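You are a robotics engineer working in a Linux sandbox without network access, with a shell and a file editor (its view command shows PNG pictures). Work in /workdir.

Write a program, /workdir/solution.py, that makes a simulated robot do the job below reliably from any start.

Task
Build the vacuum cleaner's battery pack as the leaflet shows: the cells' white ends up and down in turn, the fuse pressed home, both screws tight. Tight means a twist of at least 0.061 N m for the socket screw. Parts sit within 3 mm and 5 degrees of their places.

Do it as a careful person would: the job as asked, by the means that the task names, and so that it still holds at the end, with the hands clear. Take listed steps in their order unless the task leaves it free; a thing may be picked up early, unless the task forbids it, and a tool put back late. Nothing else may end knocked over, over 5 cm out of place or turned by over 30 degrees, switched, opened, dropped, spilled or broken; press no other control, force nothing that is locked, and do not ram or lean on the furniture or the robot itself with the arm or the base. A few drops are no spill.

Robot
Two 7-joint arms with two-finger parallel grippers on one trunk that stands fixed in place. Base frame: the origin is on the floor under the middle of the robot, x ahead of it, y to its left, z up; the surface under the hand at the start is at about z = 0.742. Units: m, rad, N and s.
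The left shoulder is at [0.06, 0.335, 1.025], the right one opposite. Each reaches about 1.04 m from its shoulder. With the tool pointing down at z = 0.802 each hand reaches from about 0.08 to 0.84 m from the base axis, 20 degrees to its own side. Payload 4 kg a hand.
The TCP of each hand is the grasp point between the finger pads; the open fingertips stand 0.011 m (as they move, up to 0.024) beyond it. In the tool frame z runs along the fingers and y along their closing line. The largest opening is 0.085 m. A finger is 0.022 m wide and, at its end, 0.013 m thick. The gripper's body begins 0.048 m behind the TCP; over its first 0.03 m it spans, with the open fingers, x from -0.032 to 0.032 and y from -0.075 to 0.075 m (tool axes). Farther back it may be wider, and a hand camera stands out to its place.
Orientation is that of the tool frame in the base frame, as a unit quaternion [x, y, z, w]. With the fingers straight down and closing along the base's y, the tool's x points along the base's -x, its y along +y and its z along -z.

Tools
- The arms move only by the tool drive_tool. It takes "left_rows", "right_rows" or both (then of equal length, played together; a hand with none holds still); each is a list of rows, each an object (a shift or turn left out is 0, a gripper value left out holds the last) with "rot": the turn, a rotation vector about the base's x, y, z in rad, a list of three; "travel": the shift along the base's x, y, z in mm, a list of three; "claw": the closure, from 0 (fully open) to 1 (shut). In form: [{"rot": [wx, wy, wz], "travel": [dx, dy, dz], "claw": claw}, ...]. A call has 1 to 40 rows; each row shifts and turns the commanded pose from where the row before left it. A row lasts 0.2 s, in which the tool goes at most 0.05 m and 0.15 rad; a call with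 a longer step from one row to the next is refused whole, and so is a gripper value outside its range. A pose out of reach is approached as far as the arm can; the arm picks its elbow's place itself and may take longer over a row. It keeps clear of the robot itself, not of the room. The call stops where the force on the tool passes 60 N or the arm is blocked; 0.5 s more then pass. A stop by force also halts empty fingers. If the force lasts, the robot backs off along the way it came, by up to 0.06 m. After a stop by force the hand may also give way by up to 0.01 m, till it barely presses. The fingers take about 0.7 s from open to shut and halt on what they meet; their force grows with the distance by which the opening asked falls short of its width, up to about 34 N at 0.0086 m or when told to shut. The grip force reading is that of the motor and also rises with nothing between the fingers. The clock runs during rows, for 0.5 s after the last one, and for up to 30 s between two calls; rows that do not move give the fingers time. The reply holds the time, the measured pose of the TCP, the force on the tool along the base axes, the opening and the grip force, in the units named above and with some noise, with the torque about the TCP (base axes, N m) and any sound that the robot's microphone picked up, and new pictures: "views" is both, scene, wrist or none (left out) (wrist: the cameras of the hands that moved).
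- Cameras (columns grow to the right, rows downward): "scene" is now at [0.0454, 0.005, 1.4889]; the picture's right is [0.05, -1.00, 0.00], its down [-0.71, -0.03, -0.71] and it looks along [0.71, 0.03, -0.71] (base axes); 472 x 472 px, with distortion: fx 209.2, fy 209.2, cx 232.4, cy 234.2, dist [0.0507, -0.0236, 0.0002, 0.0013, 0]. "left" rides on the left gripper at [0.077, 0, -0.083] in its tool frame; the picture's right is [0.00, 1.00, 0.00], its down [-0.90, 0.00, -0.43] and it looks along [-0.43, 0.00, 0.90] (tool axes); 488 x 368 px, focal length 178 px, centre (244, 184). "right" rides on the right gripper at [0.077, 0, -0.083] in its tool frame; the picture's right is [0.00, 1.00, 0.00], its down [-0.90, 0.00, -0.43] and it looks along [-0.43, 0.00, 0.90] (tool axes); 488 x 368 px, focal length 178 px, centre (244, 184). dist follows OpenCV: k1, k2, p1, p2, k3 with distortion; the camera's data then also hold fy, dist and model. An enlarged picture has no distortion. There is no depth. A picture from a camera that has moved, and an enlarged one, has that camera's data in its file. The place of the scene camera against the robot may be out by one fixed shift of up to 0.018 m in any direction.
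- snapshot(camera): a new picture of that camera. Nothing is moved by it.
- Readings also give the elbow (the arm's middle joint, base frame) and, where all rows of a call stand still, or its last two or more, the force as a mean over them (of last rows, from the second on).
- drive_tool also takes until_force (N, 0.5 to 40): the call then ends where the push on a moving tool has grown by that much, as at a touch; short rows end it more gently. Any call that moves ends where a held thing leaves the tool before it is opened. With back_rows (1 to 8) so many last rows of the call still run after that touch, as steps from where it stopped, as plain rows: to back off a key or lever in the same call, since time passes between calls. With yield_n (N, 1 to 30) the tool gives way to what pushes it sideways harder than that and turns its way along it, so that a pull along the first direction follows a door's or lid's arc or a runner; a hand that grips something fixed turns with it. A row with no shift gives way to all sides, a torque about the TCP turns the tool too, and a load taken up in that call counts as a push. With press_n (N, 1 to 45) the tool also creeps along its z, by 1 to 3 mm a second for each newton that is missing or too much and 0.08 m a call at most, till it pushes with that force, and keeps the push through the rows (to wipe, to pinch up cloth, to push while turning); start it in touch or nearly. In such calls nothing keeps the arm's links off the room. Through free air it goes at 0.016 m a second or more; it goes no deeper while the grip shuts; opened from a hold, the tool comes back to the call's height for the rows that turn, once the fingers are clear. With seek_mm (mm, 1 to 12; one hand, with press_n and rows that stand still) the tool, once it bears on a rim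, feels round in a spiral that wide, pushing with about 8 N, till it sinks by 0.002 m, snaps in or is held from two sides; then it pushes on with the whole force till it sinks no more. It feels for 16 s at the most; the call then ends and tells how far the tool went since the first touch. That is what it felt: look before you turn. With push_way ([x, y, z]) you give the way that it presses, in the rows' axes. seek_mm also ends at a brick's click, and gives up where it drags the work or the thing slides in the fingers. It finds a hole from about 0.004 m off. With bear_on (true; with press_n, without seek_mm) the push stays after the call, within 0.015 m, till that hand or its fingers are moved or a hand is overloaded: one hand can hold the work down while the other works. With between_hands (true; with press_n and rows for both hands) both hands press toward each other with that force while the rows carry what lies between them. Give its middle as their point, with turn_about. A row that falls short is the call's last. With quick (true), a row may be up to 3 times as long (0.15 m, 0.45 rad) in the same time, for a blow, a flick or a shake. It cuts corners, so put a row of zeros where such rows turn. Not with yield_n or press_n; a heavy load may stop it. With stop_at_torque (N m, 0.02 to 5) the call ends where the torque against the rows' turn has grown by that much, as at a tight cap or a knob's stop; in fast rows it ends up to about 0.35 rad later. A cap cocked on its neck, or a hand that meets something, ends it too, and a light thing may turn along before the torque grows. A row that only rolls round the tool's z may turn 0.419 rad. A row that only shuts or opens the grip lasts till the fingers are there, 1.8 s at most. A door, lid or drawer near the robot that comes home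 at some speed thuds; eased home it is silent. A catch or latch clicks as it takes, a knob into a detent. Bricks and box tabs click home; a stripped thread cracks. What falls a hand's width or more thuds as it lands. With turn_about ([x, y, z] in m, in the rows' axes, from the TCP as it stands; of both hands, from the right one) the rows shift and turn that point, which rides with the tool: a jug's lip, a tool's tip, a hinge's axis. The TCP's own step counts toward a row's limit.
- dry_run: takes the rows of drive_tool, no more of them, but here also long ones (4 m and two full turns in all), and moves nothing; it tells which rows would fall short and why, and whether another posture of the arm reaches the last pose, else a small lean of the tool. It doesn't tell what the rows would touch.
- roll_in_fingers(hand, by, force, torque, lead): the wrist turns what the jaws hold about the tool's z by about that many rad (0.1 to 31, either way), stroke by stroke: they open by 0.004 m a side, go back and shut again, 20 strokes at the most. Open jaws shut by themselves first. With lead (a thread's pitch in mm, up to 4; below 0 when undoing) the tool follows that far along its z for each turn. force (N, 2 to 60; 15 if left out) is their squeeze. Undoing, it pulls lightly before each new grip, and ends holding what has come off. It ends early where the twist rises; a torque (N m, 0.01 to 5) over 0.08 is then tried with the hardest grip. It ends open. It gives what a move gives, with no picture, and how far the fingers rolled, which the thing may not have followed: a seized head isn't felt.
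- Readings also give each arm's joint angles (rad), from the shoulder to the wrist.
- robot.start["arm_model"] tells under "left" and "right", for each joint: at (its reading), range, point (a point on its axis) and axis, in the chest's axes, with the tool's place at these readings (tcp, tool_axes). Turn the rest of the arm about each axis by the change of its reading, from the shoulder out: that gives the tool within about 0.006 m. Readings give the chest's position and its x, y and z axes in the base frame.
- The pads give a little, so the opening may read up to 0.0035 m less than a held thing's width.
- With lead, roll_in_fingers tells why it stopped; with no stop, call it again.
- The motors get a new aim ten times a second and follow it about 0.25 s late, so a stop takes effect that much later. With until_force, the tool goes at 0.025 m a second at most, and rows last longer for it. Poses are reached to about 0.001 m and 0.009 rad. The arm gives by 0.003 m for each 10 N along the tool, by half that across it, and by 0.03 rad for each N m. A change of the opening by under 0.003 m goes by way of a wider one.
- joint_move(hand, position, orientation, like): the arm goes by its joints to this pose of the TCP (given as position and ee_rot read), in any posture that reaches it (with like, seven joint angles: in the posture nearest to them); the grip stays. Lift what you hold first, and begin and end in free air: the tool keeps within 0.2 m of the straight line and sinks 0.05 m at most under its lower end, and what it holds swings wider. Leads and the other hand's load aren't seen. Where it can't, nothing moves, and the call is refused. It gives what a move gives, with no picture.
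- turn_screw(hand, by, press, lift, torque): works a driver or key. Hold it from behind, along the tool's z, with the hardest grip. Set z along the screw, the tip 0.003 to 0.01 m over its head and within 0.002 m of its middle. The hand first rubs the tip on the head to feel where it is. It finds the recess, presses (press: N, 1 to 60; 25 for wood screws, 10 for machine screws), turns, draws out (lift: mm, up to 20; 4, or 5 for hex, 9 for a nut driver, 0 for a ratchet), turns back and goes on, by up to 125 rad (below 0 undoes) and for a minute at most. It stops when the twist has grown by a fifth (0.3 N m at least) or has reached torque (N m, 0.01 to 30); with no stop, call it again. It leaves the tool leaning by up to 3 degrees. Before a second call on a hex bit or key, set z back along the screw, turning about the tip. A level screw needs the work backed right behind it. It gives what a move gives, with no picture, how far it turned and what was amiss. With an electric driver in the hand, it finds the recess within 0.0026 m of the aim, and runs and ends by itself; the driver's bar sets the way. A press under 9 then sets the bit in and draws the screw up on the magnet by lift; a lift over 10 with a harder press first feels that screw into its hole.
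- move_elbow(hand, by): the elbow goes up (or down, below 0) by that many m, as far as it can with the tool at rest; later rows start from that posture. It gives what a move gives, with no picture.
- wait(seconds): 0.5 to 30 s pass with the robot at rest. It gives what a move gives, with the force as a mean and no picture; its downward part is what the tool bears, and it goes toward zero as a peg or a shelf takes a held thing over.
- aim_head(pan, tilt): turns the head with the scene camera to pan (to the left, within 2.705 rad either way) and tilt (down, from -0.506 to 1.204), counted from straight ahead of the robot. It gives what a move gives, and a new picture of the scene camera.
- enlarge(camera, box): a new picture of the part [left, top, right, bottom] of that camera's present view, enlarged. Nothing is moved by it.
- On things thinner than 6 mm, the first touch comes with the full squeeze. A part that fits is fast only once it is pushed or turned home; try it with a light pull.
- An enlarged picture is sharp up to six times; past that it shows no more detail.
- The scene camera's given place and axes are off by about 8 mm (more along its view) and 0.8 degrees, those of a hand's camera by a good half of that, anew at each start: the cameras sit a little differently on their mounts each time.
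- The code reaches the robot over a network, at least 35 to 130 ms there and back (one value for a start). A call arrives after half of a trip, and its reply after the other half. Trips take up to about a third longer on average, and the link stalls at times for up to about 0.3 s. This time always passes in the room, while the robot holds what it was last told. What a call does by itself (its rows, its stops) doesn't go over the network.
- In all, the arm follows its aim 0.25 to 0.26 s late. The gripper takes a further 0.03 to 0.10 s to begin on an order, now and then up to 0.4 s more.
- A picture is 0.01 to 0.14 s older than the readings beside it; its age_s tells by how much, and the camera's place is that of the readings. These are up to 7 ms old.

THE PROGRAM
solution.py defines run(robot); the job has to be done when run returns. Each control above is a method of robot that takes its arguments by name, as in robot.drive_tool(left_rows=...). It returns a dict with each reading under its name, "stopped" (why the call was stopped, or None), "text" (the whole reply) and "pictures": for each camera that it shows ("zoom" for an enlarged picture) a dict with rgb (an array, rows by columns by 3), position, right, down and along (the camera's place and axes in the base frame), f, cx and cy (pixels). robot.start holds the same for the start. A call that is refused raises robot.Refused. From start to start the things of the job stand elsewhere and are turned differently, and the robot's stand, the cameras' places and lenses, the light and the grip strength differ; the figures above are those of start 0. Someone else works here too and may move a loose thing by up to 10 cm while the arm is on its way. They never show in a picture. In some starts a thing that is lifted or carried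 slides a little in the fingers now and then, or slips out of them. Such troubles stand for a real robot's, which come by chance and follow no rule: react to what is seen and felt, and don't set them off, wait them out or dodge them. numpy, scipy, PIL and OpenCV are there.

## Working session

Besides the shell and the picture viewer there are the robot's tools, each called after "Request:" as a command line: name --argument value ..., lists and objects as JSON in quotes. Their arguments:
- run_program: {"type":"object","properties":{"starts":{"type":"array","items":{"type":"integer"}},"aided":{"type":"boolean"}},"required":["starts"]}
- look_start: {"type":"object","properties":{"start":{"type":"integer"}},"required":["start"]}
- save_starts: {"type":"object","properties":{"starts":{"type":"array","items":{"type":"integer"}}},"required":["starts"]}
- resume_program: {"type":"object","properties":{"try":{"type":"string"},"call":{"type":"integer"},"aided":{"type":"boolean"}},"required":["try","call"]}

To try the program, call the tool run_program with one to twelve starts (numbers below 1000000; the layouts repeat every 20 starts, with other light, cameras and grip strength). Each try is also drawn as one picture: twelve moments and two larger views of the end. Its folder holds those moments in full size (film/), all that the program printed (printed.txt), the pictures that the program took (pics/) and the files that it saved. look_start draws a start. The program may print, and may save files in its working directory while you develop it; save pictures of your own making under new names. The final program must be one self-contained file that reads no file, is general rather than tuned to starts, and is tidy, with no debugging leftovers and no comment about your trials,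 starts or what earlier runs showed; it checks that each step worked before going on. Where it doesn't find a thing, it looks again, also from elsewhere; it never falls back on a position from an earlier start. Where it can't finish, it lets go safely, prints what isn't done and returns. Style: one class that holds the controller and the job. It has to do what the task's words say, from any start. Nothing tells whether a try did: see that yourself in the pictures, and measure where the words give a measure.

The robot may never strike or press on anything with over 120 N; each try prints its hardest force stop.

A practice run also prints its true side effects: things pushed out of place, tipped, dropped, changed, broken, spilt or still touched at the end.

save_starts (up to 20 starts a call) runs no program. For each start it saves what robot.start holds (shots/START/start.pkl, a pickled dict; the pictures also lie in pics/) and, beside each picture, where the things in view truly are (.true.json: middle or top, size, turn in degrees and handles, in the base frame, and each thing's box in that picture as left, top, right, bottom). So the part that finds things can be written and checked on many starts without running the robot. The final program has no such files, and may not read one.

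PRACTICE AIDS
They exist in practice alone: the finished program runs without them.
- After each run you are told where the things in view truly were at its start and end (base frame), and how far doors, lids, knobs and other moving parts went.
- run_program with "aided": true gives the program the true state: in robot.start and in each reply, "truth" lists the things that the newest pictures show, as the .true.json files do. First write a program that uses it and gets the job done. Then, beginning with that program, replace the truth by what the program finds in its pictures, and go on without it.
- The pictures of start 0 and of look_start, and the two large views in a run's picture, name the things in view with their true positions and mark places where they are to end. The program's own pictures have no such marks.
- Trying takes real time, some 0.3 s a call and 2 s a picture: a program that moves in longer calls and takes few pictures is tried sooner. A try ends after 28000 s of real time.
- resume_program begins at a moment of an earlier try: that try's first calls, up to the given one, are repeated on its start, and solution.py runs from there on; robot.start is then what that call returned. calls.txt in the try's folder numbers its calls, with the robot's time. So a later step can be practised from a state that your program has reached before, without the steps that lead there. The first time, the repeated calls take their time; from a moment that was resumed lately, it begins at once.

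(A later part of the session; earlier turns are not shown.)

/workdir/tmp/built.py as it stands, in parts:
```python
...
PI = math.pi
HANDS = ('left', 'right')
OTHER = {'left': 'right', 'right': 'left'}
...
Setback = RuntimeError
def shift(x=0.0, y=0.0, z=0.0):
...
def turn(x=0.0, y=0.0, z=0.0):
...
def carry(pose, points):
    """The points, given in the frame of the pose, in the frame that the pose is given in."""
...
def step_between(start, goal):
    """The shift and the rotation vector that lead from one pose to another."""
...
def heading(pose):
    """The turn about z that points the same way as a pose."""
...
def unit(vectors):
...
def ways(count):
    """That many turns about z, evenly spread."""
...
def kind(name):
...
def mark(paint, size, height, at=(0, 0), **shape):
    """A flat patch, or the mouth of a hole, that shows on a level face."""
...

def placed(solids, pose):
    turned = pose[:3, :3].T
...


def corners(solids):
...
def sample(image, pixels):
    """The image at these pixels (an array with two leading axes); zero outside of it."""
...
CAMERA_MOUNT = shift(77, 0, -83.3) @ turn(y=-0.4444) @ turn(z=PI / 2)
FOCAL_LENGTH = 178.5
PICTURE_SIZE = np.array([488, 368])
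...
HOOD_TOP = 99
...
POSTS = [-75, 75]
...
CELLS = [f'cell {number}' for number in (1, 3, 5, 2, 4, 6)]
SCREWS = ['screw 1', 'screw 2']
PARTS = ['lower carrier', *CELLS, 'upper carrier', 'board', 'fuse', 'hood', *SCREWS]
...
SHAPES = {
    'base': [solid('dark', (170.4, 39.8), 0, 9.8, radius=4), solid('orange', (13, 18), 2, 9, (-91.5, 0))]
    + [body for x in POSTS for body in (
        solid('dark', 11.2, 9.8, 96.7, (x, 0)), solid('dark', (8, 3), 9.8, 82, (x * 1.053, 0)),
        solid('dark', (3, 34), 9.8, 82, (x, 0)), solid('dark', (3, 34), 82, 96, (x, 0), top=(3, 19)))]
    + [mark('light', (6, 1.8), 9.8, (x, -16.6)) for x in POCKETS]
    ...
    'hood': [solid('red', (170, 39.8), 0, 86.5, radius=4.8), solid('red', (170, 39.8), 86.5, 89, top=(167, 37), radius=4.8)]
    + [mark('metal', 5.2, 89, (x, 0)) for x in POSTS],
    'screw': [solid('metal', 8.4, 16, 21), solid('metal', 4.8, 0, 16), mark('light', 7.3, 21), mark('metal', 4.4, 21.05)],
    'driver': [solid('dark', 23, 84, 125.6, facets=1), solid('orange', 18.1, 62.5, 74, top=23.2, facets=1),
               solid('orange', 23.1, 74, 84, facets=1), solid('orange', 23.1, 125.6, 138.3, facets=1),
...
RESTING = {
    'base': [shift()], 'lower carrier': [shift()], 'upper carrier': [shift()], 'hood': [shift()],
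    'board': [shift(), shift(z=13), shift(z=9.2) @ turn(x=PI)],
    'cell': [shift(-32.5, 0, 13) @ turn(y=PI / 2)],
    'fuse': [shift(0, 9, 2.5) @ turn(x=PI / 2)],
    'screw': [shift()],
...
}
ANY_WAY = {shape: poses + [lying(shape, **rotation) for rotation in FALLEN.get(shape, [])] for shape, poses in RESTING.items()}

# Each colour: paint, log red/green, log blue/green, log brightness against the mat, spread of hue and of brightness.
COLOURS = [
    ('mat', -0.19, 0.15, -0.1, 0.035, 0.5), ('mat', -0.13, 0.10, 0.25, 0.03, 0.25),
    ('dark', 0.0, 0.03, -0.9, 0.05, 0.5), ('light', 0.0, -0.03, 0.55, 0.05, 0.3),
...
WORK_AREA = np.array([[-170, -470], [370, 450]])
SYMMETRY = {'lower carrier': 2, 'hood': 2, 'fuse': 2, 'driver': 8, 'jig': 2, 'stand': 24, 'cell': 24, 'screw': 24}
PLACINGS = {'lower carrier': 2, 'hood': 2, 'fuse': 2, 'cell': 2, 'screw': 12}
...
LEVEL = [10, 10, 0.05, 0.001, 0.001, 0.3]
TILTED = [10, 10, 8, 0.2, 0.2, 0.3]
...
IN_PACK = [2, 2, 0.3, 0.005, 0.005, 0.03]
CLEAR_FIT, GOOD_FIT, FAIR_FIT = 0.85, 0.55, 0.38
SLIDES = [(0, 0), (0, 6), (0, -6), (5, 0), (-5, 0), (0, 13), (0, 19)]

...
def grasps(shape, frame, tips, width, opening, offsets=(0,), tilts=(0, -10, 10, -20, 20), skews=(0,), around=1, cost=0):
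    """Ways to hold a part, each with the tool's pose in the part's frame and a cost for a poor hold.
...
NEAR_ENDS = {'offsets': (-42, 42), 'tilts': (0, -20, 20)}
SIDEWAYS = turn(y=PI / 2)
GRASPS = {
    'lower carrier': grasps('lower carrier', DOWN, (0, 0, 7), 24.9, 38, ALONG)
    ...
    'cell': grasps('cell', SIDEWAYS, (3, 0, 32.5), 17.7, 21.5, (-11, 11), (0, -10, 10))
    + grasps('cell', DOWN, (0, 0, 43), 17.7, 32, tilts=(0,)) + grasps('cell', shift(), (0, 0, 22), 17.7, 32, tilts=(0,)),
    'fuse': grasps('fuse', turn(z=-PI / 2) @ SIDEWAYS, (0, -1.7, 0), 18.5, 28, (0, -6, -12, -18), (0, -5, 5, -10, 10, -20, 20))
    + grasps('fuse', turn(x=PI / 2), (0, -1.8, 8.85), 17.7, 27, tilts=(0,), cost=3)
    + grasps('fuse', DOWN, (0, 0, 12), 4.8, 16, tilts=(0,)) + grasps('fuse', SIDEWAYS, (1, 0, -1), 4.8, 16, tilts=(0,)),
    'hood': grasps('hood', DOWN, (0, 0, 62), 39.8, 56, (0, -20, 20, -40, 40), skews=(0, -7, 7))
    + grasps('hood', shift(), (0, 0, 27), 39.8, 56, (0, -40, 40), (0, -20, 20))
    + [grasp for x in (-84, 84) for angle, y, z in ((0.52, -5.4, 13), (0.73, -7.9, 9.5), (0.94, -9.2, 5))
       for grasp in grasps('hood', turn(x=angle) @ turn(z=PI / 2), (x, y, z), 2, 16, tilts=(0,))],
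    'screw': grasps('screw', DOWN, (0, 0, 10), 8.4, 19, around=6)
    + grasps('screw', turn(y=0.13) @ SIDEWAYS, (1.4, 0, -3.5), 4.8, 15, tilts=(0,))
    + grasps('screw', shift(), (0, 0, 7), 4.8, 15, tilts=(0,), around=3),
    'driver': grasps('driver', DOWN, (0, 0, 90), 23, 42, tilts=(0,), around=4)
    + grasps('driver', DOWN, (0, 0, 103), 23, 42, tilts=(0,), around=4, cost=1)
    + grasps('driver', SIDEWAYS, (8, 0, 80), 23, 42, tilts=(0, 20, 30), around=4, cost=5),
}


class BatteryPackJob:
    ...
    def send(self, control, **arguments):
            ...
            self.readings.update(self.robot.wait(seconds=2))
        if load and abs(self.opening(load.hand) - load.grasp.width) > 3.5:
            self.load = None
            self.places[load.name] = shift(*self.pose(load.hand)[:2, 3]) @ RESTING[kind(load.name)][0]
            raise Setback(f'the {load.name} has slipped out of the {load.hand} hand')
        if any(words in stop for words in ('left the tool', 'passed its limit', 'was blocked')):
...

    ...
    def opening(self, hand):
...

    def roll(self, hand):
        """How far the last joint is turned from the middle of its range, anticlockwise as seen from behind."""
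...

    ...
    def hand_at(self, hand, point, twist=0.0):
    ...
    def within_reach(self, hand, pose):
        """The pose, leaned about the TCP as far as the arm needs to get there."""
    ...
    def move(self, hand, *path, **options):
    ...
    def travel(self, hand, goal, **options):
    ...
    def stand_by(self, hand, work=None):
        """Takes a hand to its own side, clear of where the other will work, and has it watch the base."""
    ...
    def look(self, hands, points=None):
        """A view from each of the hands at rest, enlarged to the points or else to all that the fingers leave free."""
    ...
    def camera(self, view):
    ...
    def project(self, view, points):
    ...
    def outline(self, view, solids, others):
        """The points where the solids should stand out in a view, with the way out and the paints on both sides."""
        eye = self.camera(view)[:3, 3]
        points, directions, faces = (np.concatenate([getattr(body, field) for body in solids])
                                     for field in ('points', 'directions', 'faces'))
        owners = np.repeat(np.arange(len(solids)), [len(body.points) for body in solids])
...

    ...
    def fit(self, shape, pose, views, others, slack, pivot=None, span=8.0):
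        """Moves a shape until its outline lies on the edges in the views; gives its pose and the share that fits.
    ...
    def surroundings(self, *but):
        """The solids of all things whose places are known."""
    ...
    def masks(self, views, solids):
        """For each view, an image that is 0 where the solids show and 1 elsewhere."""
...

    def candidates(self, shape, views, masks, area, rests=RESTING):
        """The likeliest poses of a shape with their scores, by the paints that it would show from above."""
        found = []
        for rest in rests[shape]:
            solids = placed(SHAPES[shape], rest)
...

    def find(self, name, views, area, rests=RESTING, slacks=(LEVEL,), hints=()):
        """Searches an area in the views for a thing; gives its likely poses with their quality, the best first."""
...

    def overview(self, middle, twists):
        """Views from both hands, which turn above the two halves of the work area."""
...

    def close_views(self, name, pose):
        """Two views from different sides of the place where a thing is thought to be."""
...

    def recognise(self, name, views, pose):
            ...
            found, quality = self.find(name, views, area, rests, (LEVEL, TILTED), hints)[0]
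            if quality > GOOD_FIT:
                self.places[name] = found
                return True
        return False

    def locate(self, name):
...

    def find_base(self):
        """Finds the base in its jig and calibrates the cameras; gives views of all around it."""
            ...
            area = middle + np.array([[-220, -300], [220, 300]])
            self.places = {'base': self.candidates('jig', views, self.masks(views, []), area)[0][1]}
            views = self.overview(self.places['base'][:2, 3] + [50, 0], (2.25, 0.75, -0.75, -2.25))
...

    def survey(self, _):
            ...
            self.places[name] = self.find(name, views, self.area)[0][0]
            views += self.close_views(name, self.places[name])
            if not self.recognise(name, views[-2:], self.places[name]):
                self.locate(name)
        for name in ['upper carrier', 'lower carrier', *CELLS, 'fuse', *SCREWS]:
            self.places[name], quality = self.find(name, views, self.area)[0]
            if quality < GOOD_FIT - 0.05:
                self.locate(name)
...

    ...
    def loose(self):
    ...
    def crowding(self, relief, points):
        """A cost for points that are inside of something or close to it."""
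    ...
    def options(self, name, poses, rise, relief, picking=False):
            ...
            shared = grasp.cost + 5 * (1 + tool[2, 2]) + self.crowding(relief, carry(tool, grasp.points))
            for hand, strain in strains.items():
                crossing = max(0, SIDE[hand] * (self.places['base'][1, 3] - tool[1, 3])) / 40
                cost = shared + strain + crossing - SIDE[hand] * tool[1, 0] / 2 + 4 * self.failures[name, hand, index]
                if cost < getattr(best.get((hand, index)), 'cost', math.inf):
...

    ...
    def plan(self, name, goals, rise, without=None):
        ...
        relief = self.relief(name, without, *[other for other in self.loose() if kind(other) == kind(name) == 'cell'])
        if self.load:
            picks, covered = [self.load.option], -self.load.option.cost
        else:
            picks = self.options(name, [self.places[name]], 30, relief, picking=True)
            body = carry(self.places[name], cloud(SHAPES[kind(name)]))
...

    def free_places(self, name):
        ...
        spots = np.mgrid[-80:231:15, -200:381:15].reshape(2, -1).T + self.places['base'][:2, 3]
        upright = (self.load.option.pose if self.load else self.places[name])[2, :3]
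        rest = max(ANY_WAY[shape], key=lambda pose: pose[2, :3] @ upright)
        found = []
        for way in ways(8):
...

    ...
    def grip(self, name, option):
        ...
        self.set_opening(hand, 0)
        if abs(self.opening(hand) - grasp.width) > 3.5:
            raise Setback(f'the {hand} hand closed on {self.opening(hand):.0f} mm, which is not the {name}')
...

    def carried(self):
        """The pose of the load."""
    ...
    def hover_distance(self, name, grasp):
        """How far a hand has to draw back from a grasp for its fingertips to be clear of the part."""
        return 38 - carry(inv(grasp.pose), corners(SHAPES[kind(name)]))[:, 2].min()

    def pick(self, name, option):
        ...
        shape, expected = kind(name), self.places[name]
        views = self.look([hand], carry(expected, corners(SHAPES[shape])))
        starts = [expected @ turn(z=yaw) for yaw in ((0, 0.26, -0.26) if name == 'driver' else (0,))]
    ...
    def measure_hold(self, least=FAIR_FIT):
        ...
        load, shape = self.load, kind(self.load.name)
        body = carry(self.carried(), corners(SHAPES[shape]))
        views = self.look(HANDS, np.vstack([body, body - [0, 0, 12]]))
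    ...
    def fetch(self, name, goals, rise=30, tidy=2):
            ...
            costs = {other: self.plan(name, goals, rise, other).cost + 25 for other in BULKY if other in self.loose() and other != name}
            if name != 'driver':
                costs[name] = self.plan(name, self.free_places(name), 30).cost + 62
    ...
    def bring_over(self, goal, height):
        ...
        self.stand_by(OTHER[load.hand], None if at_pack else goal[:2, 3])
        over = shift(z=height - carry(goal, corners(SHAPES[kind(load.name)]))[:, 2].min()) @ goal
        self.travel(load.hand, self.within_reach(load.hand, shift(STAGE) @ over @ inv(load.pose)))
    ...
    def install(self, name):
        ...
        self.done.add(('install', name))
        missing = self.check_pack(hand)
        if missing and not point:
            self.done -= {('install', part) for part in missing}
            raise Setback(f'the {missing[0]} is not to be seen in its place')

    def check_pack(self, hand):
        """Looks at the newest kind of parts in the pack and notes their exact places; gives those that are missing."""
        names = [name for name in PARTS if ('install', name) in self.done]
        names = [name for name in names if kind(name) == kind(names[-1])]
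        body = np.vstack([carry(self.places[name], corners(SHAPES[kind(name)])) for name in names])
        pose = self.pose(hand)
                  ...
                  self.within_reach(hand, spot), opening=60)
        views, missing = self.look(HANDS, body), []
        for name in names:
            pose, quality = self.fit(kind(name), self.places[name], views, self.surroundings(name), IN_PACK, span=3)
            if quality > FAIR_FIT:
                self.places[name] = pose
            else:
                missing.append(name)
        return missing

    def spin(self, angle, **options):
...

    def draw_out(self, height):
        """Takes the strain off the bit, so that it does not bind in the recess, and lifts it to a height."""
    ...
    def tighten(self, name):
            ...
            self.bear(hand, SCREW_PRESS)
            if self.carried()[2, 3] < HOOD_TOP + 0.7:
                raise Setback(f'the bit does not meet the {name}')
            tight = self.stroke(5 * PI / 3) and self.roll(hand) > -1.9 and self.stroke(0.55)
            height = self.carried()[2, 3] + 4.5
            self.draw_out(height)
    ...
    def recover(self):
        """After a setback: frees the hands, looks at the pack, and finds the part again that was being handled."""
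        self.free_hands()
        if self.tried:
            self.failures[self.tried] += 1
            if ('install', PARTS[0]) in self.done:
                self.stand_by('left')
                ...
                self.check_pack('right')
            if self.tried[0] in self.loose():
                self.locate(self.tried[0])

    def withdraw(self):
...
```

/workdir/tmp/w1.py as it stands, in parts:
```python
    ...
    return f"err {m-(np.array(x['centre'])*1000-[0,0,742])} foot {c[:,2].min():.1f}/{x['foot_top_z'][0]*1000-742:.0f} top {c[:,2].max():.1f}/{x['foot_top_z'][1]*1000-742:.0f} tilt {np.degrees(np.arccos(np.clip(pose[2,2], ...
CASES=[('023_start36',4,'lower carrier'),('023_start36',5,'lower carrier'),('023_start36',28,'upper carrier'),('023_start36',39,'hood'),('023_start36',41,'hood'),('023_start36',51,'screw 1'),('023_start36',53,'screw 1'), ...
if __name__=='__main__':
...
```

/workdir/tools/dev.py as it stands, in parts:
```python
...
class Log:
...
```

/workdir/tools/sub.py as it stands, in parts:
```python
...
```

```bash
cd /workdir; cat > tmp/w2.py <<'E'
import sys; sys.path.insert(0,'/workdir/tools')
from dev import *
g=Log('023_start36'); f,V0,_=g.setup(41); V=[g.view(f['views'][0]-i) for i in (2,1)]; j=g.j; shape=name='hood'
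area=f['pose'][:2,3]+[[-170,-170],[170,170]]; others=j.surroundings(name)
C=j.candidates(shape,V,j.masks(V,[b for b in others if b.corners[:,2].max()>17]),area,{shape:[shift(z=14)@ANY_WAY[shape][2]]})
P,q=j.fit(shape,C[0][1],V+V0,others,TILTED); print(q,P)
ims=[]
def face(j,v,P,y):
    x,z=np.meshgrid(np.arange(-100,100,.25),np.arange(100,-10,-.25)); pts=np.stack([x,x*0+y,z],-1)
    im=sample(v.rgb,j.project(v,carry(P,pts)))
    for a in range(-100,100,10): im[:6,(a+100)*4]=255
    for a in range(0,100,10): im[(100-a)*4,:6]=255
    return im
ims.append(face(j,V0[0],P,19.9*np.sign(P[2,1])))
for run in ('023_start25','023_start32'):
    g=Log(run)
    k=[k for k,f in enumerate(g.fits) if f['shape']=='hood' and f['who']=='measure_hold'][0]; f,V,_=g.setup(k)
    for v in V:
        e=carry(inv(f['result']),g.j.camera(v)[:3,3]); print(run,e)
    k=[k for k,f in enumerate(g.fits) if f['shape']=='hood' and f['who']=='check_pack'][0]; f,V,_=g.setup(k)
    v=max(V,key=lambda v:abs(carry(inv(f['result']),g.j.camera(v)[:3,3])[1])); e=carry(inv(f['result']),g.j.camera(v)[:3,3]); print(e)
    ims.append(face(g.j,v,f['result'],19.9*np.sign(e[1])))
cv2.imwrite('/workdir/tmp/a.png',np.vstack(ims)[...,::-1])
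E
timeout 300 python tmp/w2.py
```

```text
0.9753155159567273 [[  0.99   0.16  -0.07 537.  ]
 [ -0.07  -0.01  -1.   427.26]
 [ -0.16   0.99   0.    32.97]
 [  0.     0.     0.     1.  ]]
023_start25 [ 77.97   1.5  165.39]
023_start25 [-355.33   31.97  171.9 ]
[-77.39 -64.18 255.  ]
023_start32 [ 75.42  -2.16 167.35]
023_start32 [-352.21   30.94  180.84]
[-76.07 -60.13 257.18]
```

View /workdir/tmp/a.png

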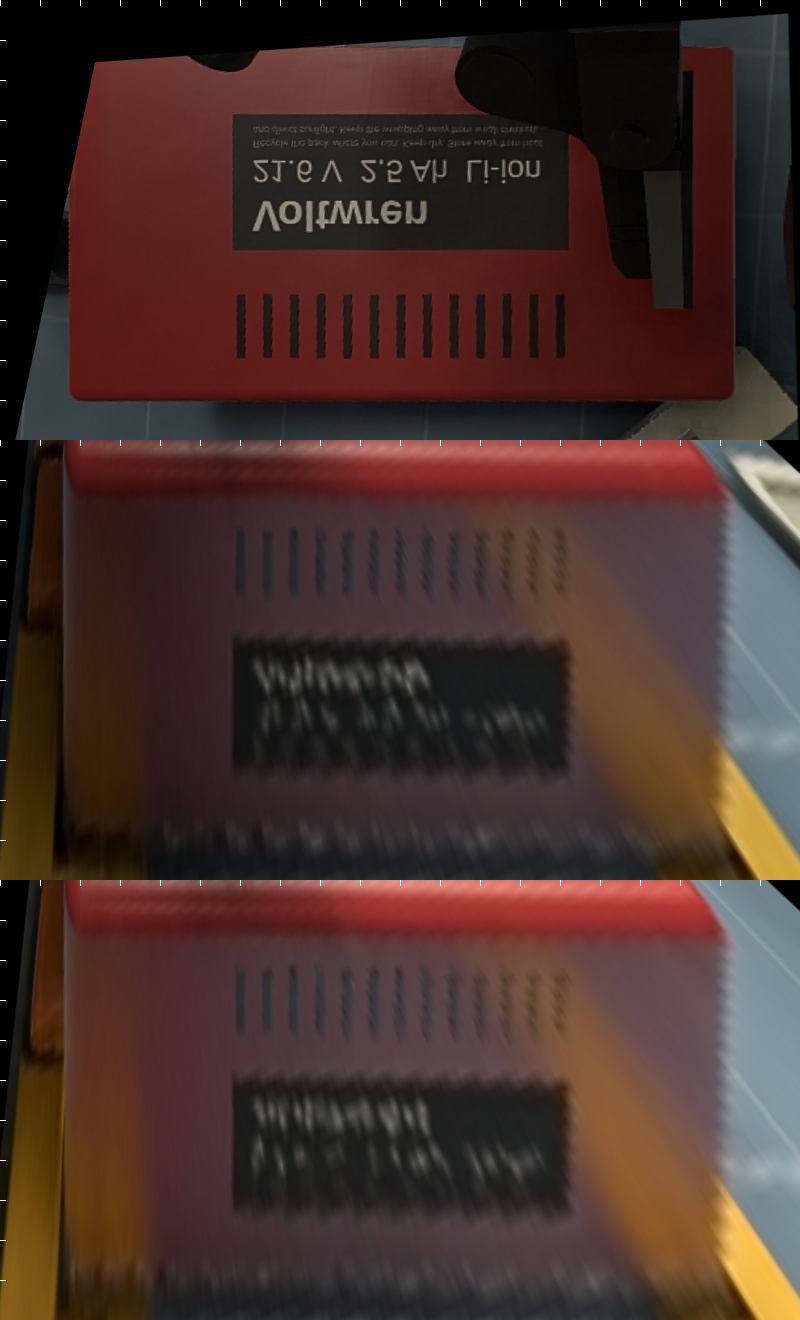

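```bash
cd /workdir; cat > tmp/ed1.py <<'E'
import sys; sys.path.insert(0,'/workdir/tools')
from sub import sub
B,C,D,E,F,G=['src/'+x+'.py' for x in('b_parts','c_motion','d_vision','e_plan','f_handle','g_job')]
sub(B,"""    + [mark('metal', 5.2, 89, (x, 0)) for x in POSTS],
""","""    + [mark('metal', 5.2, 89, (x, 0)) for x in POSTS]
    + [label for way in ways(2) for label in placed([mark('dark', (84, 34), 19.9, (0, 34))], way @ turn(x=PI / 2))],
""")
sub(B,"""SLIDES = [""","""RISES = [0, 14, 40, 72]
JOLTS = [move(**{axis: side * size}) for move, axis, size in ((shift, 'z', 6), (turn, 'x', 0.3), (turn, 'y', 0.12))
         for side in (-1, 1)]
SLIDES = [""")
sub(B,"""# Each colour:""","""

def nearest_rest(shape, pose):
    \"\"\"The way of resting on the mat that has the same side up as a pose.\"\"\"
    return max(ANY_WAY[shape], key=lambda rest: rest[2, :3] @ pose[2, :3] - rest[2, 3] / 1e4)


# Each colour:""")
sub(B,"RESTING.items()}\n\n\n\ndef near","RESTING.items()}\n\n\ndef near")
s=open('/workdir/'+D).read()
a=s.index("    def candidates("); b=s.index("        for rest in rests[shape]:")
s=s[:a]+'''    def candidates(self, shape, views, hidden, area, rests):
        """The likeliest poses of a shape with their scores, by the paints that it would show from above."""
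        masks, found = self.masks(views, hidden), []
        for rest in rests:'''+s[b+len("        for rest in rests[shape]:"):]
a=s.index("    def find(self"); b=s.index("    def overview(")
s=s[:a]+'''    def find(self, name, views, area, rests=RESTING, hints=()):
        """Searches an area of the mat for a thing; gives its likely poses with their quality, the best first."""
        shape, others = kind(name), self.surroundings(name)
        candidates = self.candidates(shape, views, others, area, rests[shape])[:5]
        top = candidates[0][0] + 1e-6
        results = []
        for score, pose in [entry for entry in candidates if entry[0] > top / 2] + [(1.2 * top, hint) for hint in hints]:
            pose, quality = self.fit(shape, pose, views, others, LEVEL)
            results.append((quality * (score / top) ** 0.3, quality, pose))
        return [(pose, quality) for _, quality, pose in sorted(results, key=lambda entry: -entry[0])]

    def find_fallen(self, name, views, area, hints):
        """The pose and quality of a thing that may lie any way up, on top of other things or leaning on them."""
        shape, others = kind(name), self.surroundings(name)
        alike = self.surroundings(name, *[other for other in self.places if kind(other) != shape])

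        def rated(start, slack=TILTED):
            pose, quality = self.fit(shape, start, views, others, slack)
            solids = placed(SHAPES[shape], pose)
            quality -= 0.04 * max(0, -2 - corners(solids)[:, 2].min())
            count = sum(len(self.outline(view, solids, others + view.hands)[0]) for view in views)
            return SimpleNamespace(pose=pose, quality=quality, evidence=(quality - 0.45) * count)

        found = [rated(hint) for hint in hints]
        for rise in RISES:
            hidden = alike + [body for body in others if body.corners[:, 2].max() > rise + 3]
            for rest in ANY_WAY[shape]:
                candidates = self.candidates(shape, views, hidden, area, [shift(z=rise) @ rest])
                found += [rated(pose) for score, pose in candidates[:2] if score > 0.12]
            best = max(found, key=lambda result: result.quality)
            if best.quality > CLEAR_FIT:
                break
        ground = best.pose @ inv(nearest_rest(shape, best.pose))
        found = [best] + [rated(ground @ way @ rest) for rest in ANY_WAY[shape] for way in ways(2)]
        best = max(found, key=lambda result: result.evidence)
        rest = nearest_rest(shape, best.pose)
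        found = [best] + [rated(best.pose @ inv(rest) @ jolt @ rest) for jolt in JOLTS]
        best = max(found, key=lambda result: result.quality)
        ground = best.pose @ inv(rest)
        level = rated(shift(*ground[:2, 3]) @ heading(ground) @ rest, LEVEL)
        best = level if level.quality > best.quality - 0.04 else best
        return best.pose, best.quality

'''+s[b:]
a=s.index("    def close_views("); b=s.index("    def find_base(")
s=s[:a]+'''    def close_views(self, name, pose, stances):
        """Views of the place where a thing is thought to be, with the hand turned and shifted as the stances say."""
        body = carry(pose, corners(SHAPES[kind(name)]))
        middle = np.r_[body.mean(0)[:2], (240 if self.load else 190) + 0.8 * body[:, 2].max()]
        hand = 'left' if middle[1] > self.places['base'][1, 3] - 30 else 'right'
        self.stand_by(OTHER[hand], middle)
        views = []
        for twist, *offset in stances:
            self.travel(hand, self.within_reach(hand, self.hand_at(hand, middle, twist) @ shift(*offset)))
            views += self.look([hand])
        return views

    def recognise(self, name, pose, hints=()):
        """Looks for a thing near a pose from four sides. If it is there, notes its place and gives the views."""
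        views = self.close_views(name, pose, [(0, -35, -45), (0, -35, 45)])
        found, quality = self.find(name, views, pose[:2, 3] + NEARBY, ANY_WAY, [pose])[0]
        middle = found if quality > FAIR_FIT else pose
        views += self.close_views(name, middle, [(-2.1, 10), (2.1, 10)])
        found, quality = self.fit(kind(name), found, views, self.surroundings(name), LEVEL)
        if quality < CLEAR_FIT or not any(np.allclose(found[2], rest[2], atol=0.3) for rest in RESTING[kind(name)]):
            found, quality = self.find_fallen(name, views, middle[:2, 3] + NEARBY, [found, pose, *hints])
        if quality < GOOD_FIT:
            return []
        self.places[name] = found
        return views

    def locate(self, name, hints=()):
        """Looks for a thing where it was last, and then all over the work area; gives the views that show it."""
        if views := self.recognise(name, self.places[name], hints):
            return views
        for ahead, twists in ((50, (2.25, 0.75, -0.75, -2.25)), (0, (-1.5, 0, 1.5, 2.7))):
            views = self.overview(self.places['base'][:2, 3] + [ahead, 0], twists)
            for pose, _ in self.find(name, views, self.area, ANY_WAY)[:3]:
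                if views := self.recognise(name, pose):
                    return views
        raise Setback(f'the {name} is nowhere to be seen')

'''+s[b:]
open('/workdir/'+D,'w').write(s)
sub(D,"self.candidates('jig', views, self.masks(views, []), area)[0][1]","self.candidates('jig', views, [], area, RESTING['jig'])[0][1]")
sub(D,"""            views += self.close_views(name, self.places[name])
            if not self.recognise(name, views[-2:], self.places[name]):
                self.locate(name)
""","""            views += self.locate(name)
""")
sub(B,"SYMMETRY = {","NEARBY = np.array([[-170, -170], [170, 170]])\nSYMMETRY = {")
sub(E,"""        upright = (self.load.option.pose if self.load else self.places[name])[2, :3]
        rest = max(ANY_WAY[shape], key=lambda pose: pose[2, :3] @ upright)
""","""        rest = nearest_rest(shape, self.load.option.pose if self.load else self.places[name])
""")
E
python tmp/ed1.py; cat > tmp/w3.py <<'E'
from w1 import *
for run,k,name in CASES[int(sys.argv[1])::2]+[('023_start21',46,'screw 1'),('023_start21',64,'driver')][int(sys.argv[1])::2]:
    g=Log(run); f,_,_=g.setup(k); V=[g.view(f['views'][0]-i) for i in (2,1)]; j=g.j; shape=kind(name)
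    t=time.time(); area=f['pose'][:2,3]+NEARBY
    P,q=j.find(name,V,area,ANY_WAY)[0]; print(run,k,name,f'level q {q:.2f}',versus(shape,P,f['truth']),round(time.time()-t))
    P,q=j.find_fallen(name,V,area,[P]); print('     ',f'fallen q {q:.2f}',versus(shape,P,f['truth']),P[2,:3],P[:3,2],round(time.time()-t),flush=True)
E
cd tmp; (timeout 550 python w3.py 0 > o0.txt 2>&1 &  sleep 2; timeout 550 python w3.py 1 > o1.txt 2>&1; wait); cat o0.txt o1.txt
```

```text
023_start36 4 lower carrier level q 0.79 err [ 0.89  0.59 -6.48] foot 0.0/4 top 13.0/22 tilt 180.0/2 5
      fallen q 0.84 err [ 0.67  0.69 -0.3 ] foot 3.2/4 top 22.2/22 tilt 5.2/2 [ 0.03 -0.08  1.  ] [ 0.02 -0.09  1.  ] 15
023_start36 28 upper carrier level q 0.16 err [-95.75 -70.45  -2.65] foot -0.0/0 top 24.7/29 tilt 90.0/10 15
      fallen q 0.93 err [-0.46  0.58 -6.5 ] foot -0.0/0 top 17.0/29 tilt 0.0/10 [-0.  0.  1.] [-0. -0.  1.] 49
023_start36 41 hood level q 0.57 err [  1.56  -0.7  -13.06] foot 0.0/-1 top 39.9/67 tilt 90.0/90 10
      fallen q 0.77 err [ 0.26 -0.01 -0.33] foot -0.7/-1 top 66.0/67 tilt 89.6/90 [0.16 0.99 0.01] [0.07 1.   0.01] 58
023_start36 53 screw 1 level q 0.90 err [0.89 0.1  0.75] foot -0.0/-3 top 9.3/10 tilt 82.5/83 1
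      fallen q 0.90 err [0.89 0.1  0.75] foot -0.0/-3 top 9.3/10 tilt 82.5/83 [-0.99  0.    0.13] [ 0.83 -0.54  0.13] 3
023_start21 4 lower carrier level q 0.87 err [-0.95 -0.54 -3.47] foot 0.0/4 top 13.0/17 tilt 180.0/0 5
      fallen q 0.80 err [-0.45 -0.17 -3.44] foot 0.0/4 top 13.1/17 tilt 0.0/0 [ 0. -0.  1.] [0. 0. 1.] 15
023_start21 46 screw 1 level q 0.90 err [-0.57  0.36  0.75] foot -0.0/-4 top 9.3/10 tilt 82.5/83 1
      fallen q 0.90 err [-0.57  0.36  0.75] foot -0.0/-4 top 9.3/10 tilt 82.5/83 [-0.99  0.    0.13] [ 0.8  -0.59  0.13] 3
023_start36 5 lower carrier level q 0.79 err [ 0.74  0.7  -6.48] foot 0.0/4 top 13.0/22 tilt 180.0/2 6
      fallen q 0.83 err [0.5  0.88 0.04] foot 3.2/4 top 22.8/22 tilt 7.2/2 [ 0.03 -0.12  0.99] [ 0.01 -0.13  0.99] 15
023_start36 39 hood level q 0.36 err [ 4.84  9.47 11.51] foot -0.0/-1 top 89.0/67 tilt 0.0/90 9
      fallen q 0.97 err [ 0.36  0.14 -1.01] foot -1.3/-1 top 65.3/67 tilt 90.3/90 [ 0.16  0.99 -0.  ] [ 0.07  1.   -0.  ] 39
023_start36 51 screw 1 level q 0.89 err [0.99 0.26 0.75] foot -0.0/-3 top 9.3/10 tilt 82.5/83 1
      fallen q 0.89 err [0.99 0.26 0.75] foot -0.0/-3 top 9.3/10 tilt 82.5/83 [-0.99  0.    0.13] [ 0.83 -0.54  0.13] 5
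023_start36 69 driver level q 0.80 err [ 0.06 -0.23 -0.41] foot -0.0/-5 top 23.2/28 tilt 90.0/90 6
      fallen q 0.80 err [ 0.04 -0.24 -0.41] foot -0.0/-5 top 23.2/28 tilt 90.0/90 [-1.  0.  0.] [-0.67  0.74  0.  ] 33
023_start21 15 cell 1 level q 0.94 err [-0.51  0.88 -0.16] foot -0.0/-3 top 17.7/21 tilt 90.0/90 4
      fallen q 0.94 err [-0.51  0.88 -0.16] foot -0.0/-3 top 17.7/21 tilt 90.0/90 [-1. -0. -0.] [ 0.22 -0.98 -0.  ] 9
023_start21 64 driver level q 0.77 err [ 0.3  -0.48 -0.4 ] foot -0.0/-5 top 23.2/28 tilt 90.0/90 5
      fallen q 0.77 err [ 0.31 -0.48 -0.4 ] foot -0.0/-5 top 23.2/28 tilt 90.0/90 [-1. -0.  0.] [-0.38 -0.93  0.  ] 27
```

```bash
cd /workdir; cat > tmp/w4.py <<'E'
from w1 import *
for run in ('023_start25','023_start32','023_start21','021_start11','021_start3','021_start6','021_start9','019_start0','019_start14','019_start8'):
    g=Log(run)
    for k,f in enumerate(g.fits):
        if f['shape']=='hood' and f['q']>.6:
            f,V,O=g.setup(k); P,q=g.j.fit('hood',f['pose'],V,O,f['slack'],f['pivot'],f['span'])
            print(run,k,f['who'],f"{f['q']:.2f} -> {q:.2f}",step_between(f['result'],P)[0],np.degrees(step_between(f['result'],P)[1]))
E
cd tmp; timeout 550 python w4.py
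```

```text
023_start25 73 pick 0.93 -> 0.93 [-0. -0. -0.] [-0. -0.  0.]
023_start25 74 measure_hold 0.91 -> 0.60 [-0.26  0.01  0.01] [0.01 0.2  0.05]
023_start25 75 check_pack 0.93 -> 0.86 [ 0.08 -0.03  0.01] [-0.01 -0.06 -0.02]
023_start32 74 pick 0.88 -> 0.88 [0. 0. 0.] [0. 0. 0.]
023_start32 75 measure_hold 0.91 -> 0.62 [-0.24  0.02  0.  ] [0.01 0.17 0.02]
023_start32 76 check_pack 0.91 -> 0.91 [ 0.06 -0.03  0.01] [-0.01 -0.04 -0.01]
023_start21 39 pick 0.94 -> 0.94 [-0.  0.  0.] [ 0.   -0.    0.01]
023_start21 41 pick 0.93 -> 0.93 [-0.  0.  0.] [ 0. -0.  0.]
023_start21 42 measure_hold 0.90 -> 0.82 [-0.22 -0.02  0.01] [0.01 0.17 0.04]
023_start21 43 check_pack 0.91 -> 0.91 [ 0.02 -0.04  0.01] [-0.01 -0.01  0.01]
023_start21 45 check_pack 0.97 -> 0.93 [ 0.28 -0.    0.01] [-0.   -0.18  0.01]
021_start11 118 pick 0.83 -> 0.83 [ 0.  0. -0.] [-0. -0.  0.]
021_start11 119 measure_hold 0.88 -> 0.79 [-0.21 -0.01  0.  ] [-0.    0.14 -0.02]
021_start11 120 check_pack 0.87 -> 0.84 [ 0.16 -0.06 -0.  ] [-0.02 -0.11 -0.01]Traceback (most recent call last):
  File "/workdir/tmp/w4.py", line 3, in <module>
    g=Log(run)
  File "/workdir/tools/dev.py", line 64, in __init__
    s.L=pickle.load(open(s.dir+'/log.pkl','rb')); s.fits=s.L['fits']; s.pics=s.L['pics']
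                    ~~~~^^^^^^^^^^^^^^^^^^^^^^^
FileNotFoundError: [Errno 2] No such file or directory: '/workdir/runs/021_start3/log.pkl'
```

```bash
cd /workdir; cat > tmp/ed2.py <<'E'
import sys; sys.path.insert(0,'/workdir/tools')
from sub import sub
A,B,C,D,E,F,G=['src/'+x+'.py' for x in('a_head','b_parts','c_motion','d_vision','e_plan','f_handle','g_job')]
sub(A,"def placed(solids, pose):",'''def edge_on(body, eye):
    """Whether a solid is a flat patch that is seen at too low an angle to make it out."""
    return sum(body.offsets[-2:]) < 0.1 and abs(body.normals[-1] @ unit(eye - body.corners[0])) < 0.25


def placed(solids, pose):''')
sub(D,"""        eye = self.camera(view)[:3, 3]
        points, directions""","""        eye = self.camera(view)[:3, 3]
        solids = [body for body in solids if not edge_on(body, eye)]
        points, directions""")
E
python tmp/ed2.py; ls runs/0{19,21,22,23}*/log.pkl; cat > tmp/w4.py <<'E'
from w1 import *
for run in sys.argv[1:]:
    g=Log(run); n=0
    for k,f in enumerate(g.fits):
        if f['q']>.55 and f['who'] in('pick','measure_hold','check_pack') and f['shape'] not in('cell','driver','fuse'):
            f,V,O=g.setup(k); P,q=g.j.fit(f['shape'],f['pose'],V,O,f['slack'],f['pivot'],f['span']); n+=1
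            d=step_between(f['result'],P)
            if abs(q-f['q'])>.03 or norm(d[0])>.1: print(run,k,f['who'],f['shape'],f"{f['q']:.2f} -> {q:.2f}",d[0],np.degrees(d[1]))
    print(run,n)
E
cd tmp; timeout 550 python w4.py 023_start25 023_start32 021_start11 021_start9
```

```text
runs/019_start0/log.pkl
runs/019_start14/log.pkl
runs/019_start6/log.pkl
runs/019_start8/log.pkl
runs/021_start11/log.pkl
runs/021_start6/log.pkl
runs/022_start11/log.pkl
runs/022_start3/log.pkl
runs/022_start6/log.pkl
runs/022_start8/log.pkl
runs/023_start21/log.pkl
runs/023_start25/log.pkl
runs/023_start32/log.pkl
runs/023_start36/log.pkl
023_start25 26
023_start32 75 measure_hold hood 0.91 -> 0.96 [-0.02  0.05  0.03] [ 0.03  0.01 -0.  ]
023_start32 22
021_start11 119 measure_hold hood 0.88 -> 0.93 [ 0.04 -0.05 -0.04] [-0.04 -0.02  0.01]
021_start11 27Traceback (most recent call last):
  File "/workdir/tmp/w4.py", line 3, in <module>
    g=Log(run); n=0
  File "/workdir/tools/dev.py", line 64, in __init__
    s.L=pickle.load(open(s.dir+'/log.pkl','rb')); s.fits=s.L['fits']; s.pics=s.L['pics']
                    ~~~~^^^^^^^^^^^^^^^^^^^^^^^
FileNotFoundError: [Errno 2] No such file or directory: '/workdir/runs/021_start9/log.pkl'
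```

```bash
cd /workdir; grep " S " runs/023_start25/log.txt | tail -14 | cut -c1-170; cat > tmp/ed3.py <<'E'
import sys; sys.path.insert(0,'/workdir/tools')
from sub import sub
A,B,C,D,E,F,G=['src/'+x+'.py' for x in('a_head','b_parts','c_motion','d_vision','e_plan','f_handle','g_job')]
sub(B,"def nearest_rest(",'''def extent(name, pose):
    """The corners of a thing at a pose."""
    return carry(pose, corners(SHAPES[kind(name)]))


def at_height(name, pose, height):
    """The pose of a thing, raised or lowered till its lowest point is at a height."""
    return shift(z=height - extent(name, pose)[:, 2].min()) @ pose


def nearest_rest(''')
sub(B,"0.85, 0.55, 0.38","0.85, 0.52, 0.38")
sub(B,"""SIDEWAYS = turn(y=PI / 2)
""","""LAST_RESORT = {'tilts': (0,), 'cost': 15}
SIDEWAYS = turn(y=PI / 2)
CROSSWISE = SIDEWAYS @ turn(z=PI / 2)
""")
sub(B,"""grasps('cell', shift(), (0, 0, 22), 17.7, 32, tilts=(0,)),
""","""grasps('cell', shift(), (0, 0, 22), 17.7, 32, tilts=(0,))
    + grasps('cell', SIDEWAYS, (3, 0, 32.5), 17.7, 23, (-28, 28), **LAST_RESORT)
    + grasps('cell', CROSSWISE, (0, 0, 32.5), 65, 76, (0, -7, 7), **LAST_RESORT),
""")
sub(B,"""(1, 0, -1), 4.8, 16, tilts=(0,)),
""","""(1, 0, -1), 4.8, 16, tilts=(0,))
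    + grasps('fuse', turn(x=PI / 2), (0, -1.8, 8.85), 17.7, 25, (-9, 9), **LAST_RESORT)
    + [grasp for side in (-1, 1)
       for grasp in grasps('fuse', turn(y=side * 0.75) @ turn(x=PI / 2), (side, -1.8, 8.85), 24, 31, (0, -7, 7), **LAST_RESORT)],
""")
sub(B,"""tilts=(0,), around=3),
""","""tilts=(0,), around=3)
    + grasps('screw', turn(y=0.13) @ SIDEWAYS, (3.5, 0, 25), 8.4, 17, **LAST_RESORT)
    + grasps('screw', turn(y=0.13) @ CROSSWISE, (2.8, 0, 10.5), 21, 30, (0, -7, 7), **LAST_RESORT),
""")
sub(B,"""around=4, cost=5),
""","""around=4, cost=5)
    + grasps('driver', SIDEWAYS, (0, 0, 105), 23, 30, (0, -24, 24), **LAST_RESORT),
""")
sub(C,"""        if load and abs(self.opening(load.hand) - load.grasp.width) > 3.5:
            self.load = None
            self.places[load.name] = shift(*self.pose(load.hand)[:2, 3]) @ RESTING[kind(load.name)][0]
""","""        if load and not self.holds(load.hand, load.grasp):
            self.places[load.name], self.load = at_height(load.name, self.carried(), 0), None
""")
sub(C,"""    def roll(self, hand):""","""    def holds(self, hand, grasp):
        return abs(self.opening(hand) - grasp.width) < min(3.5, 0.7 * grasp.width)

    def roll(self, hand):""")
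sub(F,"if abs(self.opening(hand) - grasp.width) > 3.5:","if not self.holds(hand, grasp):")
sub(F,"38 - carry(inv(grasp.pose), corners(SHAPES[kind(name)]))[:, 2].min()","38 - extent(name, inv(grasp.pose))[:, 2].min()")
sub(F,"carry(expected, corners(SHAPES[shape]))","extent(name, expected)")
sub(F,"carry(self.carried(), corners(SHAPES[shape]))","extent(shape, self.carried())")
sub(F,"shift(z=height - carry(goal, corners(SHAPES[kind(load.name)]))[:, 2].min()) @ goal","at_height(load.name, goal, height)")
sub(F,"            if name != 'driver':","            if name != 'driver' or self.places[name][2, 2] < 0.5:")
sub(D,"carry(pose, corners(SHAPES[kind(name)]))","extent(name, pose)")
sub(D,"quality < GOOD_FIT - 0.05","quality < GOOD_FIT")
sub(E,"""            for hand, strain in strains.items():
""","""            if picking:
                shared += self.crowding(relief, carry(tool, LINE_OF_SIGHT)) / 20
            for hand, strain in strains.items():
""")
sub(E,"+ 4 * self.failures","+ 8 * self.failures")
sub(A,"FOCAL_LENGTH =","LINE_OF_SIGHT = np.linspace([8, 0, 5], [77, 0, -125], 12)\nFOCAL_LENGTH =")
sub(E,"""        rest = nearest_rest(""","""        if self.load:
            hand = self.load.hand
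            spots = spots[[self.strain(hand, self.hand_at(hand, [*spot, 60])) < 3 for spot in spots]]
        rest = nearest_rest(""")
sub(G,"""        missing = self.check_pack(hand)
        if missing and not point:
            self.done -= {('install', part) for part in missing}
            raise Setback(f'the {missing[0]} is not to be seen in its place')
""","""        self.check_pack(hand)
        if ('install', name) not in self.done:
            raise Setback(f'the {name} is not to be seen in its place')
""")
sub(G,"notes their exact places; gives those that are missing.","notes their exact places, or that they are still to do.")
sub(G,"carry(self.places[name], corners(SHAPES[kind(name)]))","extent(name, self.places[name])")
sub(G,"views, missing = self.look(HANDS, body), []","views = self.look(HANDS, body)")
sub(G,"""            if quality > FAIR_FIT:
                self.places[name] = pose
            else:
                missing.append(name)
        return missing
""","""            if quality > GOOD_FIT:
                self.places[name] = pose
            elif name in CELLS + SCREWS and ('tighten', name) not in self.done:
                self.done.remove(('install', name))
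""")
sub(G,"""    def draw_out(self""",'''    def bit_height(self, name):
        """How high the bit is while it bears on a screw; raises a setback where it is down beside the head."""
        if self.carried()[2, 3] < HOOD_TOP + 0.7:
            self.measure_hold()
        if self.carried()[2, 3] < HOOD_TOP + 0.7:
            raise Setback(f'the bit does not meet the {name}')
        return self.carried()[2, 3]

    def draw_out(self''')
sub(G,"""            if self.carried()[2, 3] < HOOD_TOP + 0.7:
                raise Setback(f'the bit does not meet the {name}')
            tight =""","""            self.bit_height(name)
            tight =""")
sub(G,"height = self.carried()[2, 3] + 4.5","height = self.bit_height(name) + 4.5")
sub(G,"""frees the hands, looks at the pack, and finds the part again that was being handled.""","frees the hands, finds the part again that was being handled, and looks at the pack.")
sub(G,"""            self.failures[self.tried] += 1
""","""            name = self.tried[0]
            self.failures[self.tried] += 1
            if name in self.loose():
                self.locate(name, [self.seat(name)] if name in PARTS else [])
""")
sub(G,"""            if self.tried[0] in self.loose():
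                self.locate(self.tried[0])
""","")
E
python tmp/ed3.py; cat tmp/u11.py
```

```text
[812 t=1309 r=2331]   S out tip [ -0.2  -0.  107.8] roll -2.28 [0.2, 0.4, 0.2] 0.01
[820 t=1323 r=2355]   S aim screw [0.3 0.5] top 106 est 105.4 screw [0.3 0.5] top 106 est 105.4 hood 99/0 hood 99/0 tip [  0.8   0.5 106.8] roll 1.97 [0.5, -0.5, -0.6] -0
[821 t=1324 r=2358]   S down tip [  0.3   0.2 103.3] roll 1.97 [0.9, -0.3, 9.9] 0.0
[822 t=1333 r=2390]   S stroke False tip [  1.3   0.4 102.4] roll -2.37 [-1.1, -0.9, 8.7] 0.05
[828 t=1338 r=2402]   S out tip [  0.9   0.5 107.5] roll -2.32 [0.0, 0.0, -0.6] -0.02
[836 t=1352 r=2426]   S aim screw [0.7 0.5] top 105 est 105.4 screw [0.7 0.5] top 105 est 105.4 hood 99/0 hood 99/0 tip [ -0.6   0.7 106.7] roll 1.99 [-0.2, 0.4, -0.7] -0
[837 t=1353 r=2429]   S down tip [  0.2   0.4 102.4] roll 1.99 [0.4, -2.1, 11.3] 0.01
[838 t=1361 r=2461]   S stroke False tip [  0.6   0.4 101.6] roll -2.33 [-1.1, -1.5, 7.3] 0.01
[844 t=1366 r=2474]   S out tip [  1.    1.4 106.2] roll -2.27 [-0.2, 0.0, 0.6] 0.05
[852 t=1380 r=2493]   S aim screw [0.7 0.1] top 105 est 104.3 screw [0.7 0.1] top 105 est 104.3 hood 99/0 hood 99/0 tip [ -1.4  -0.7 105.4] roll 1.99 [-0.4, 0.0, -1.0] -0
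[853 t=1381 r=2496]   S down tip [  0.    0.2 102. ] roll 1.98 [0.1, -1.1, 6.8] -0.02
[854 t=1385 r=2507]   S stroke True tip [  0.6   0.8 101.9] roll 0.36 [0.1, -0.4, 0.4] 0.0
[855 t=1386 r=2509]   S stroke True tip [  0.7   0.6 102. ] roll 0.28 [-0.1, 0.0, 0.8] -0.02
[860 t=1390 r=2517]   S out tip [  0.7   0.7 106.2] roll 0.33 [-0.2, -0.2, -0.7] 0.05
import sys; sys.path.insert(0,'/workdir/tools')
from dev import *
g=Log('021_start11'); j=g.j; full=dict(j.places); rng=np.random.default_rng(0)
# hood walls against the pinch
walls=[solid('red',(170,2),0,89,(0,y)) for y in(-18.9,18.9)]
for k,G in enumerate(GRASPS['hood']):
    if G.width==2 and k%2==0:
        pts=carry(G.pose,np.vstack([np.mgrid[-11:12,0:1,-37:1].reshape(3,-1).T+[0,s*8,tip_length(2)] for s in(-1,1)])); T=ANY_WAY['hood'][2]@G.pose
        print('pinch',k,'cost',round(G.cost,1),'wall gap',gap(walls,pts).min().round(1),'lowest',carry(T,G.points)[:,2].min().round(1),'tool z',T[:3,2])
for name in ['lower carrier','upper carrier','cell 1','fuse','hood','screw 1','driver']:
    sh=kind(name); idx=PARTS.index(name) if name in PARTS else 99
    j.done={('install',n) for n in PARTS[:idx]}
    for r,rest in enumerate(ANY_WAY[sh]):
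        if r<len(RESTING[sh]): continue
        out=[]; t=time.time()
        for yaw in range(0,360,45):
            j.places={n:p for n,p in full.items() if n in('base','jig','stand','driver') or n in PARTS[:idx]}
            j.clutter=np.where(j.clutter>9,j.clutter,0)
            j.places[name]=shift(*full['base'][:2,3]+[110,120])@turn(z=np.radians(yaw))@rest
            goals=[shift(*full['screw 1'][:2,3],113)@w for w in ways(8)] if sh=='driver' else [j.seat(name)@w for w in ways(PLACINGS.get(sh,1))]
            p=j.plan(name,goals,3 if sh=='driver' else max(30,FITTING[sh][0]+5))
            out.append(f'{p.cost:.0f}'+(f':{p.pick.hand[0]}{p.pick.index}>{p.put.hand[0]}{p.put.index}' if p.cost<1e9 else ''))
        print(name,FALLEN[sh][r-len(RESTING[sh])],' '.join(out),f'{(time.time()-t)/8:.1f}s',flush=True)
```

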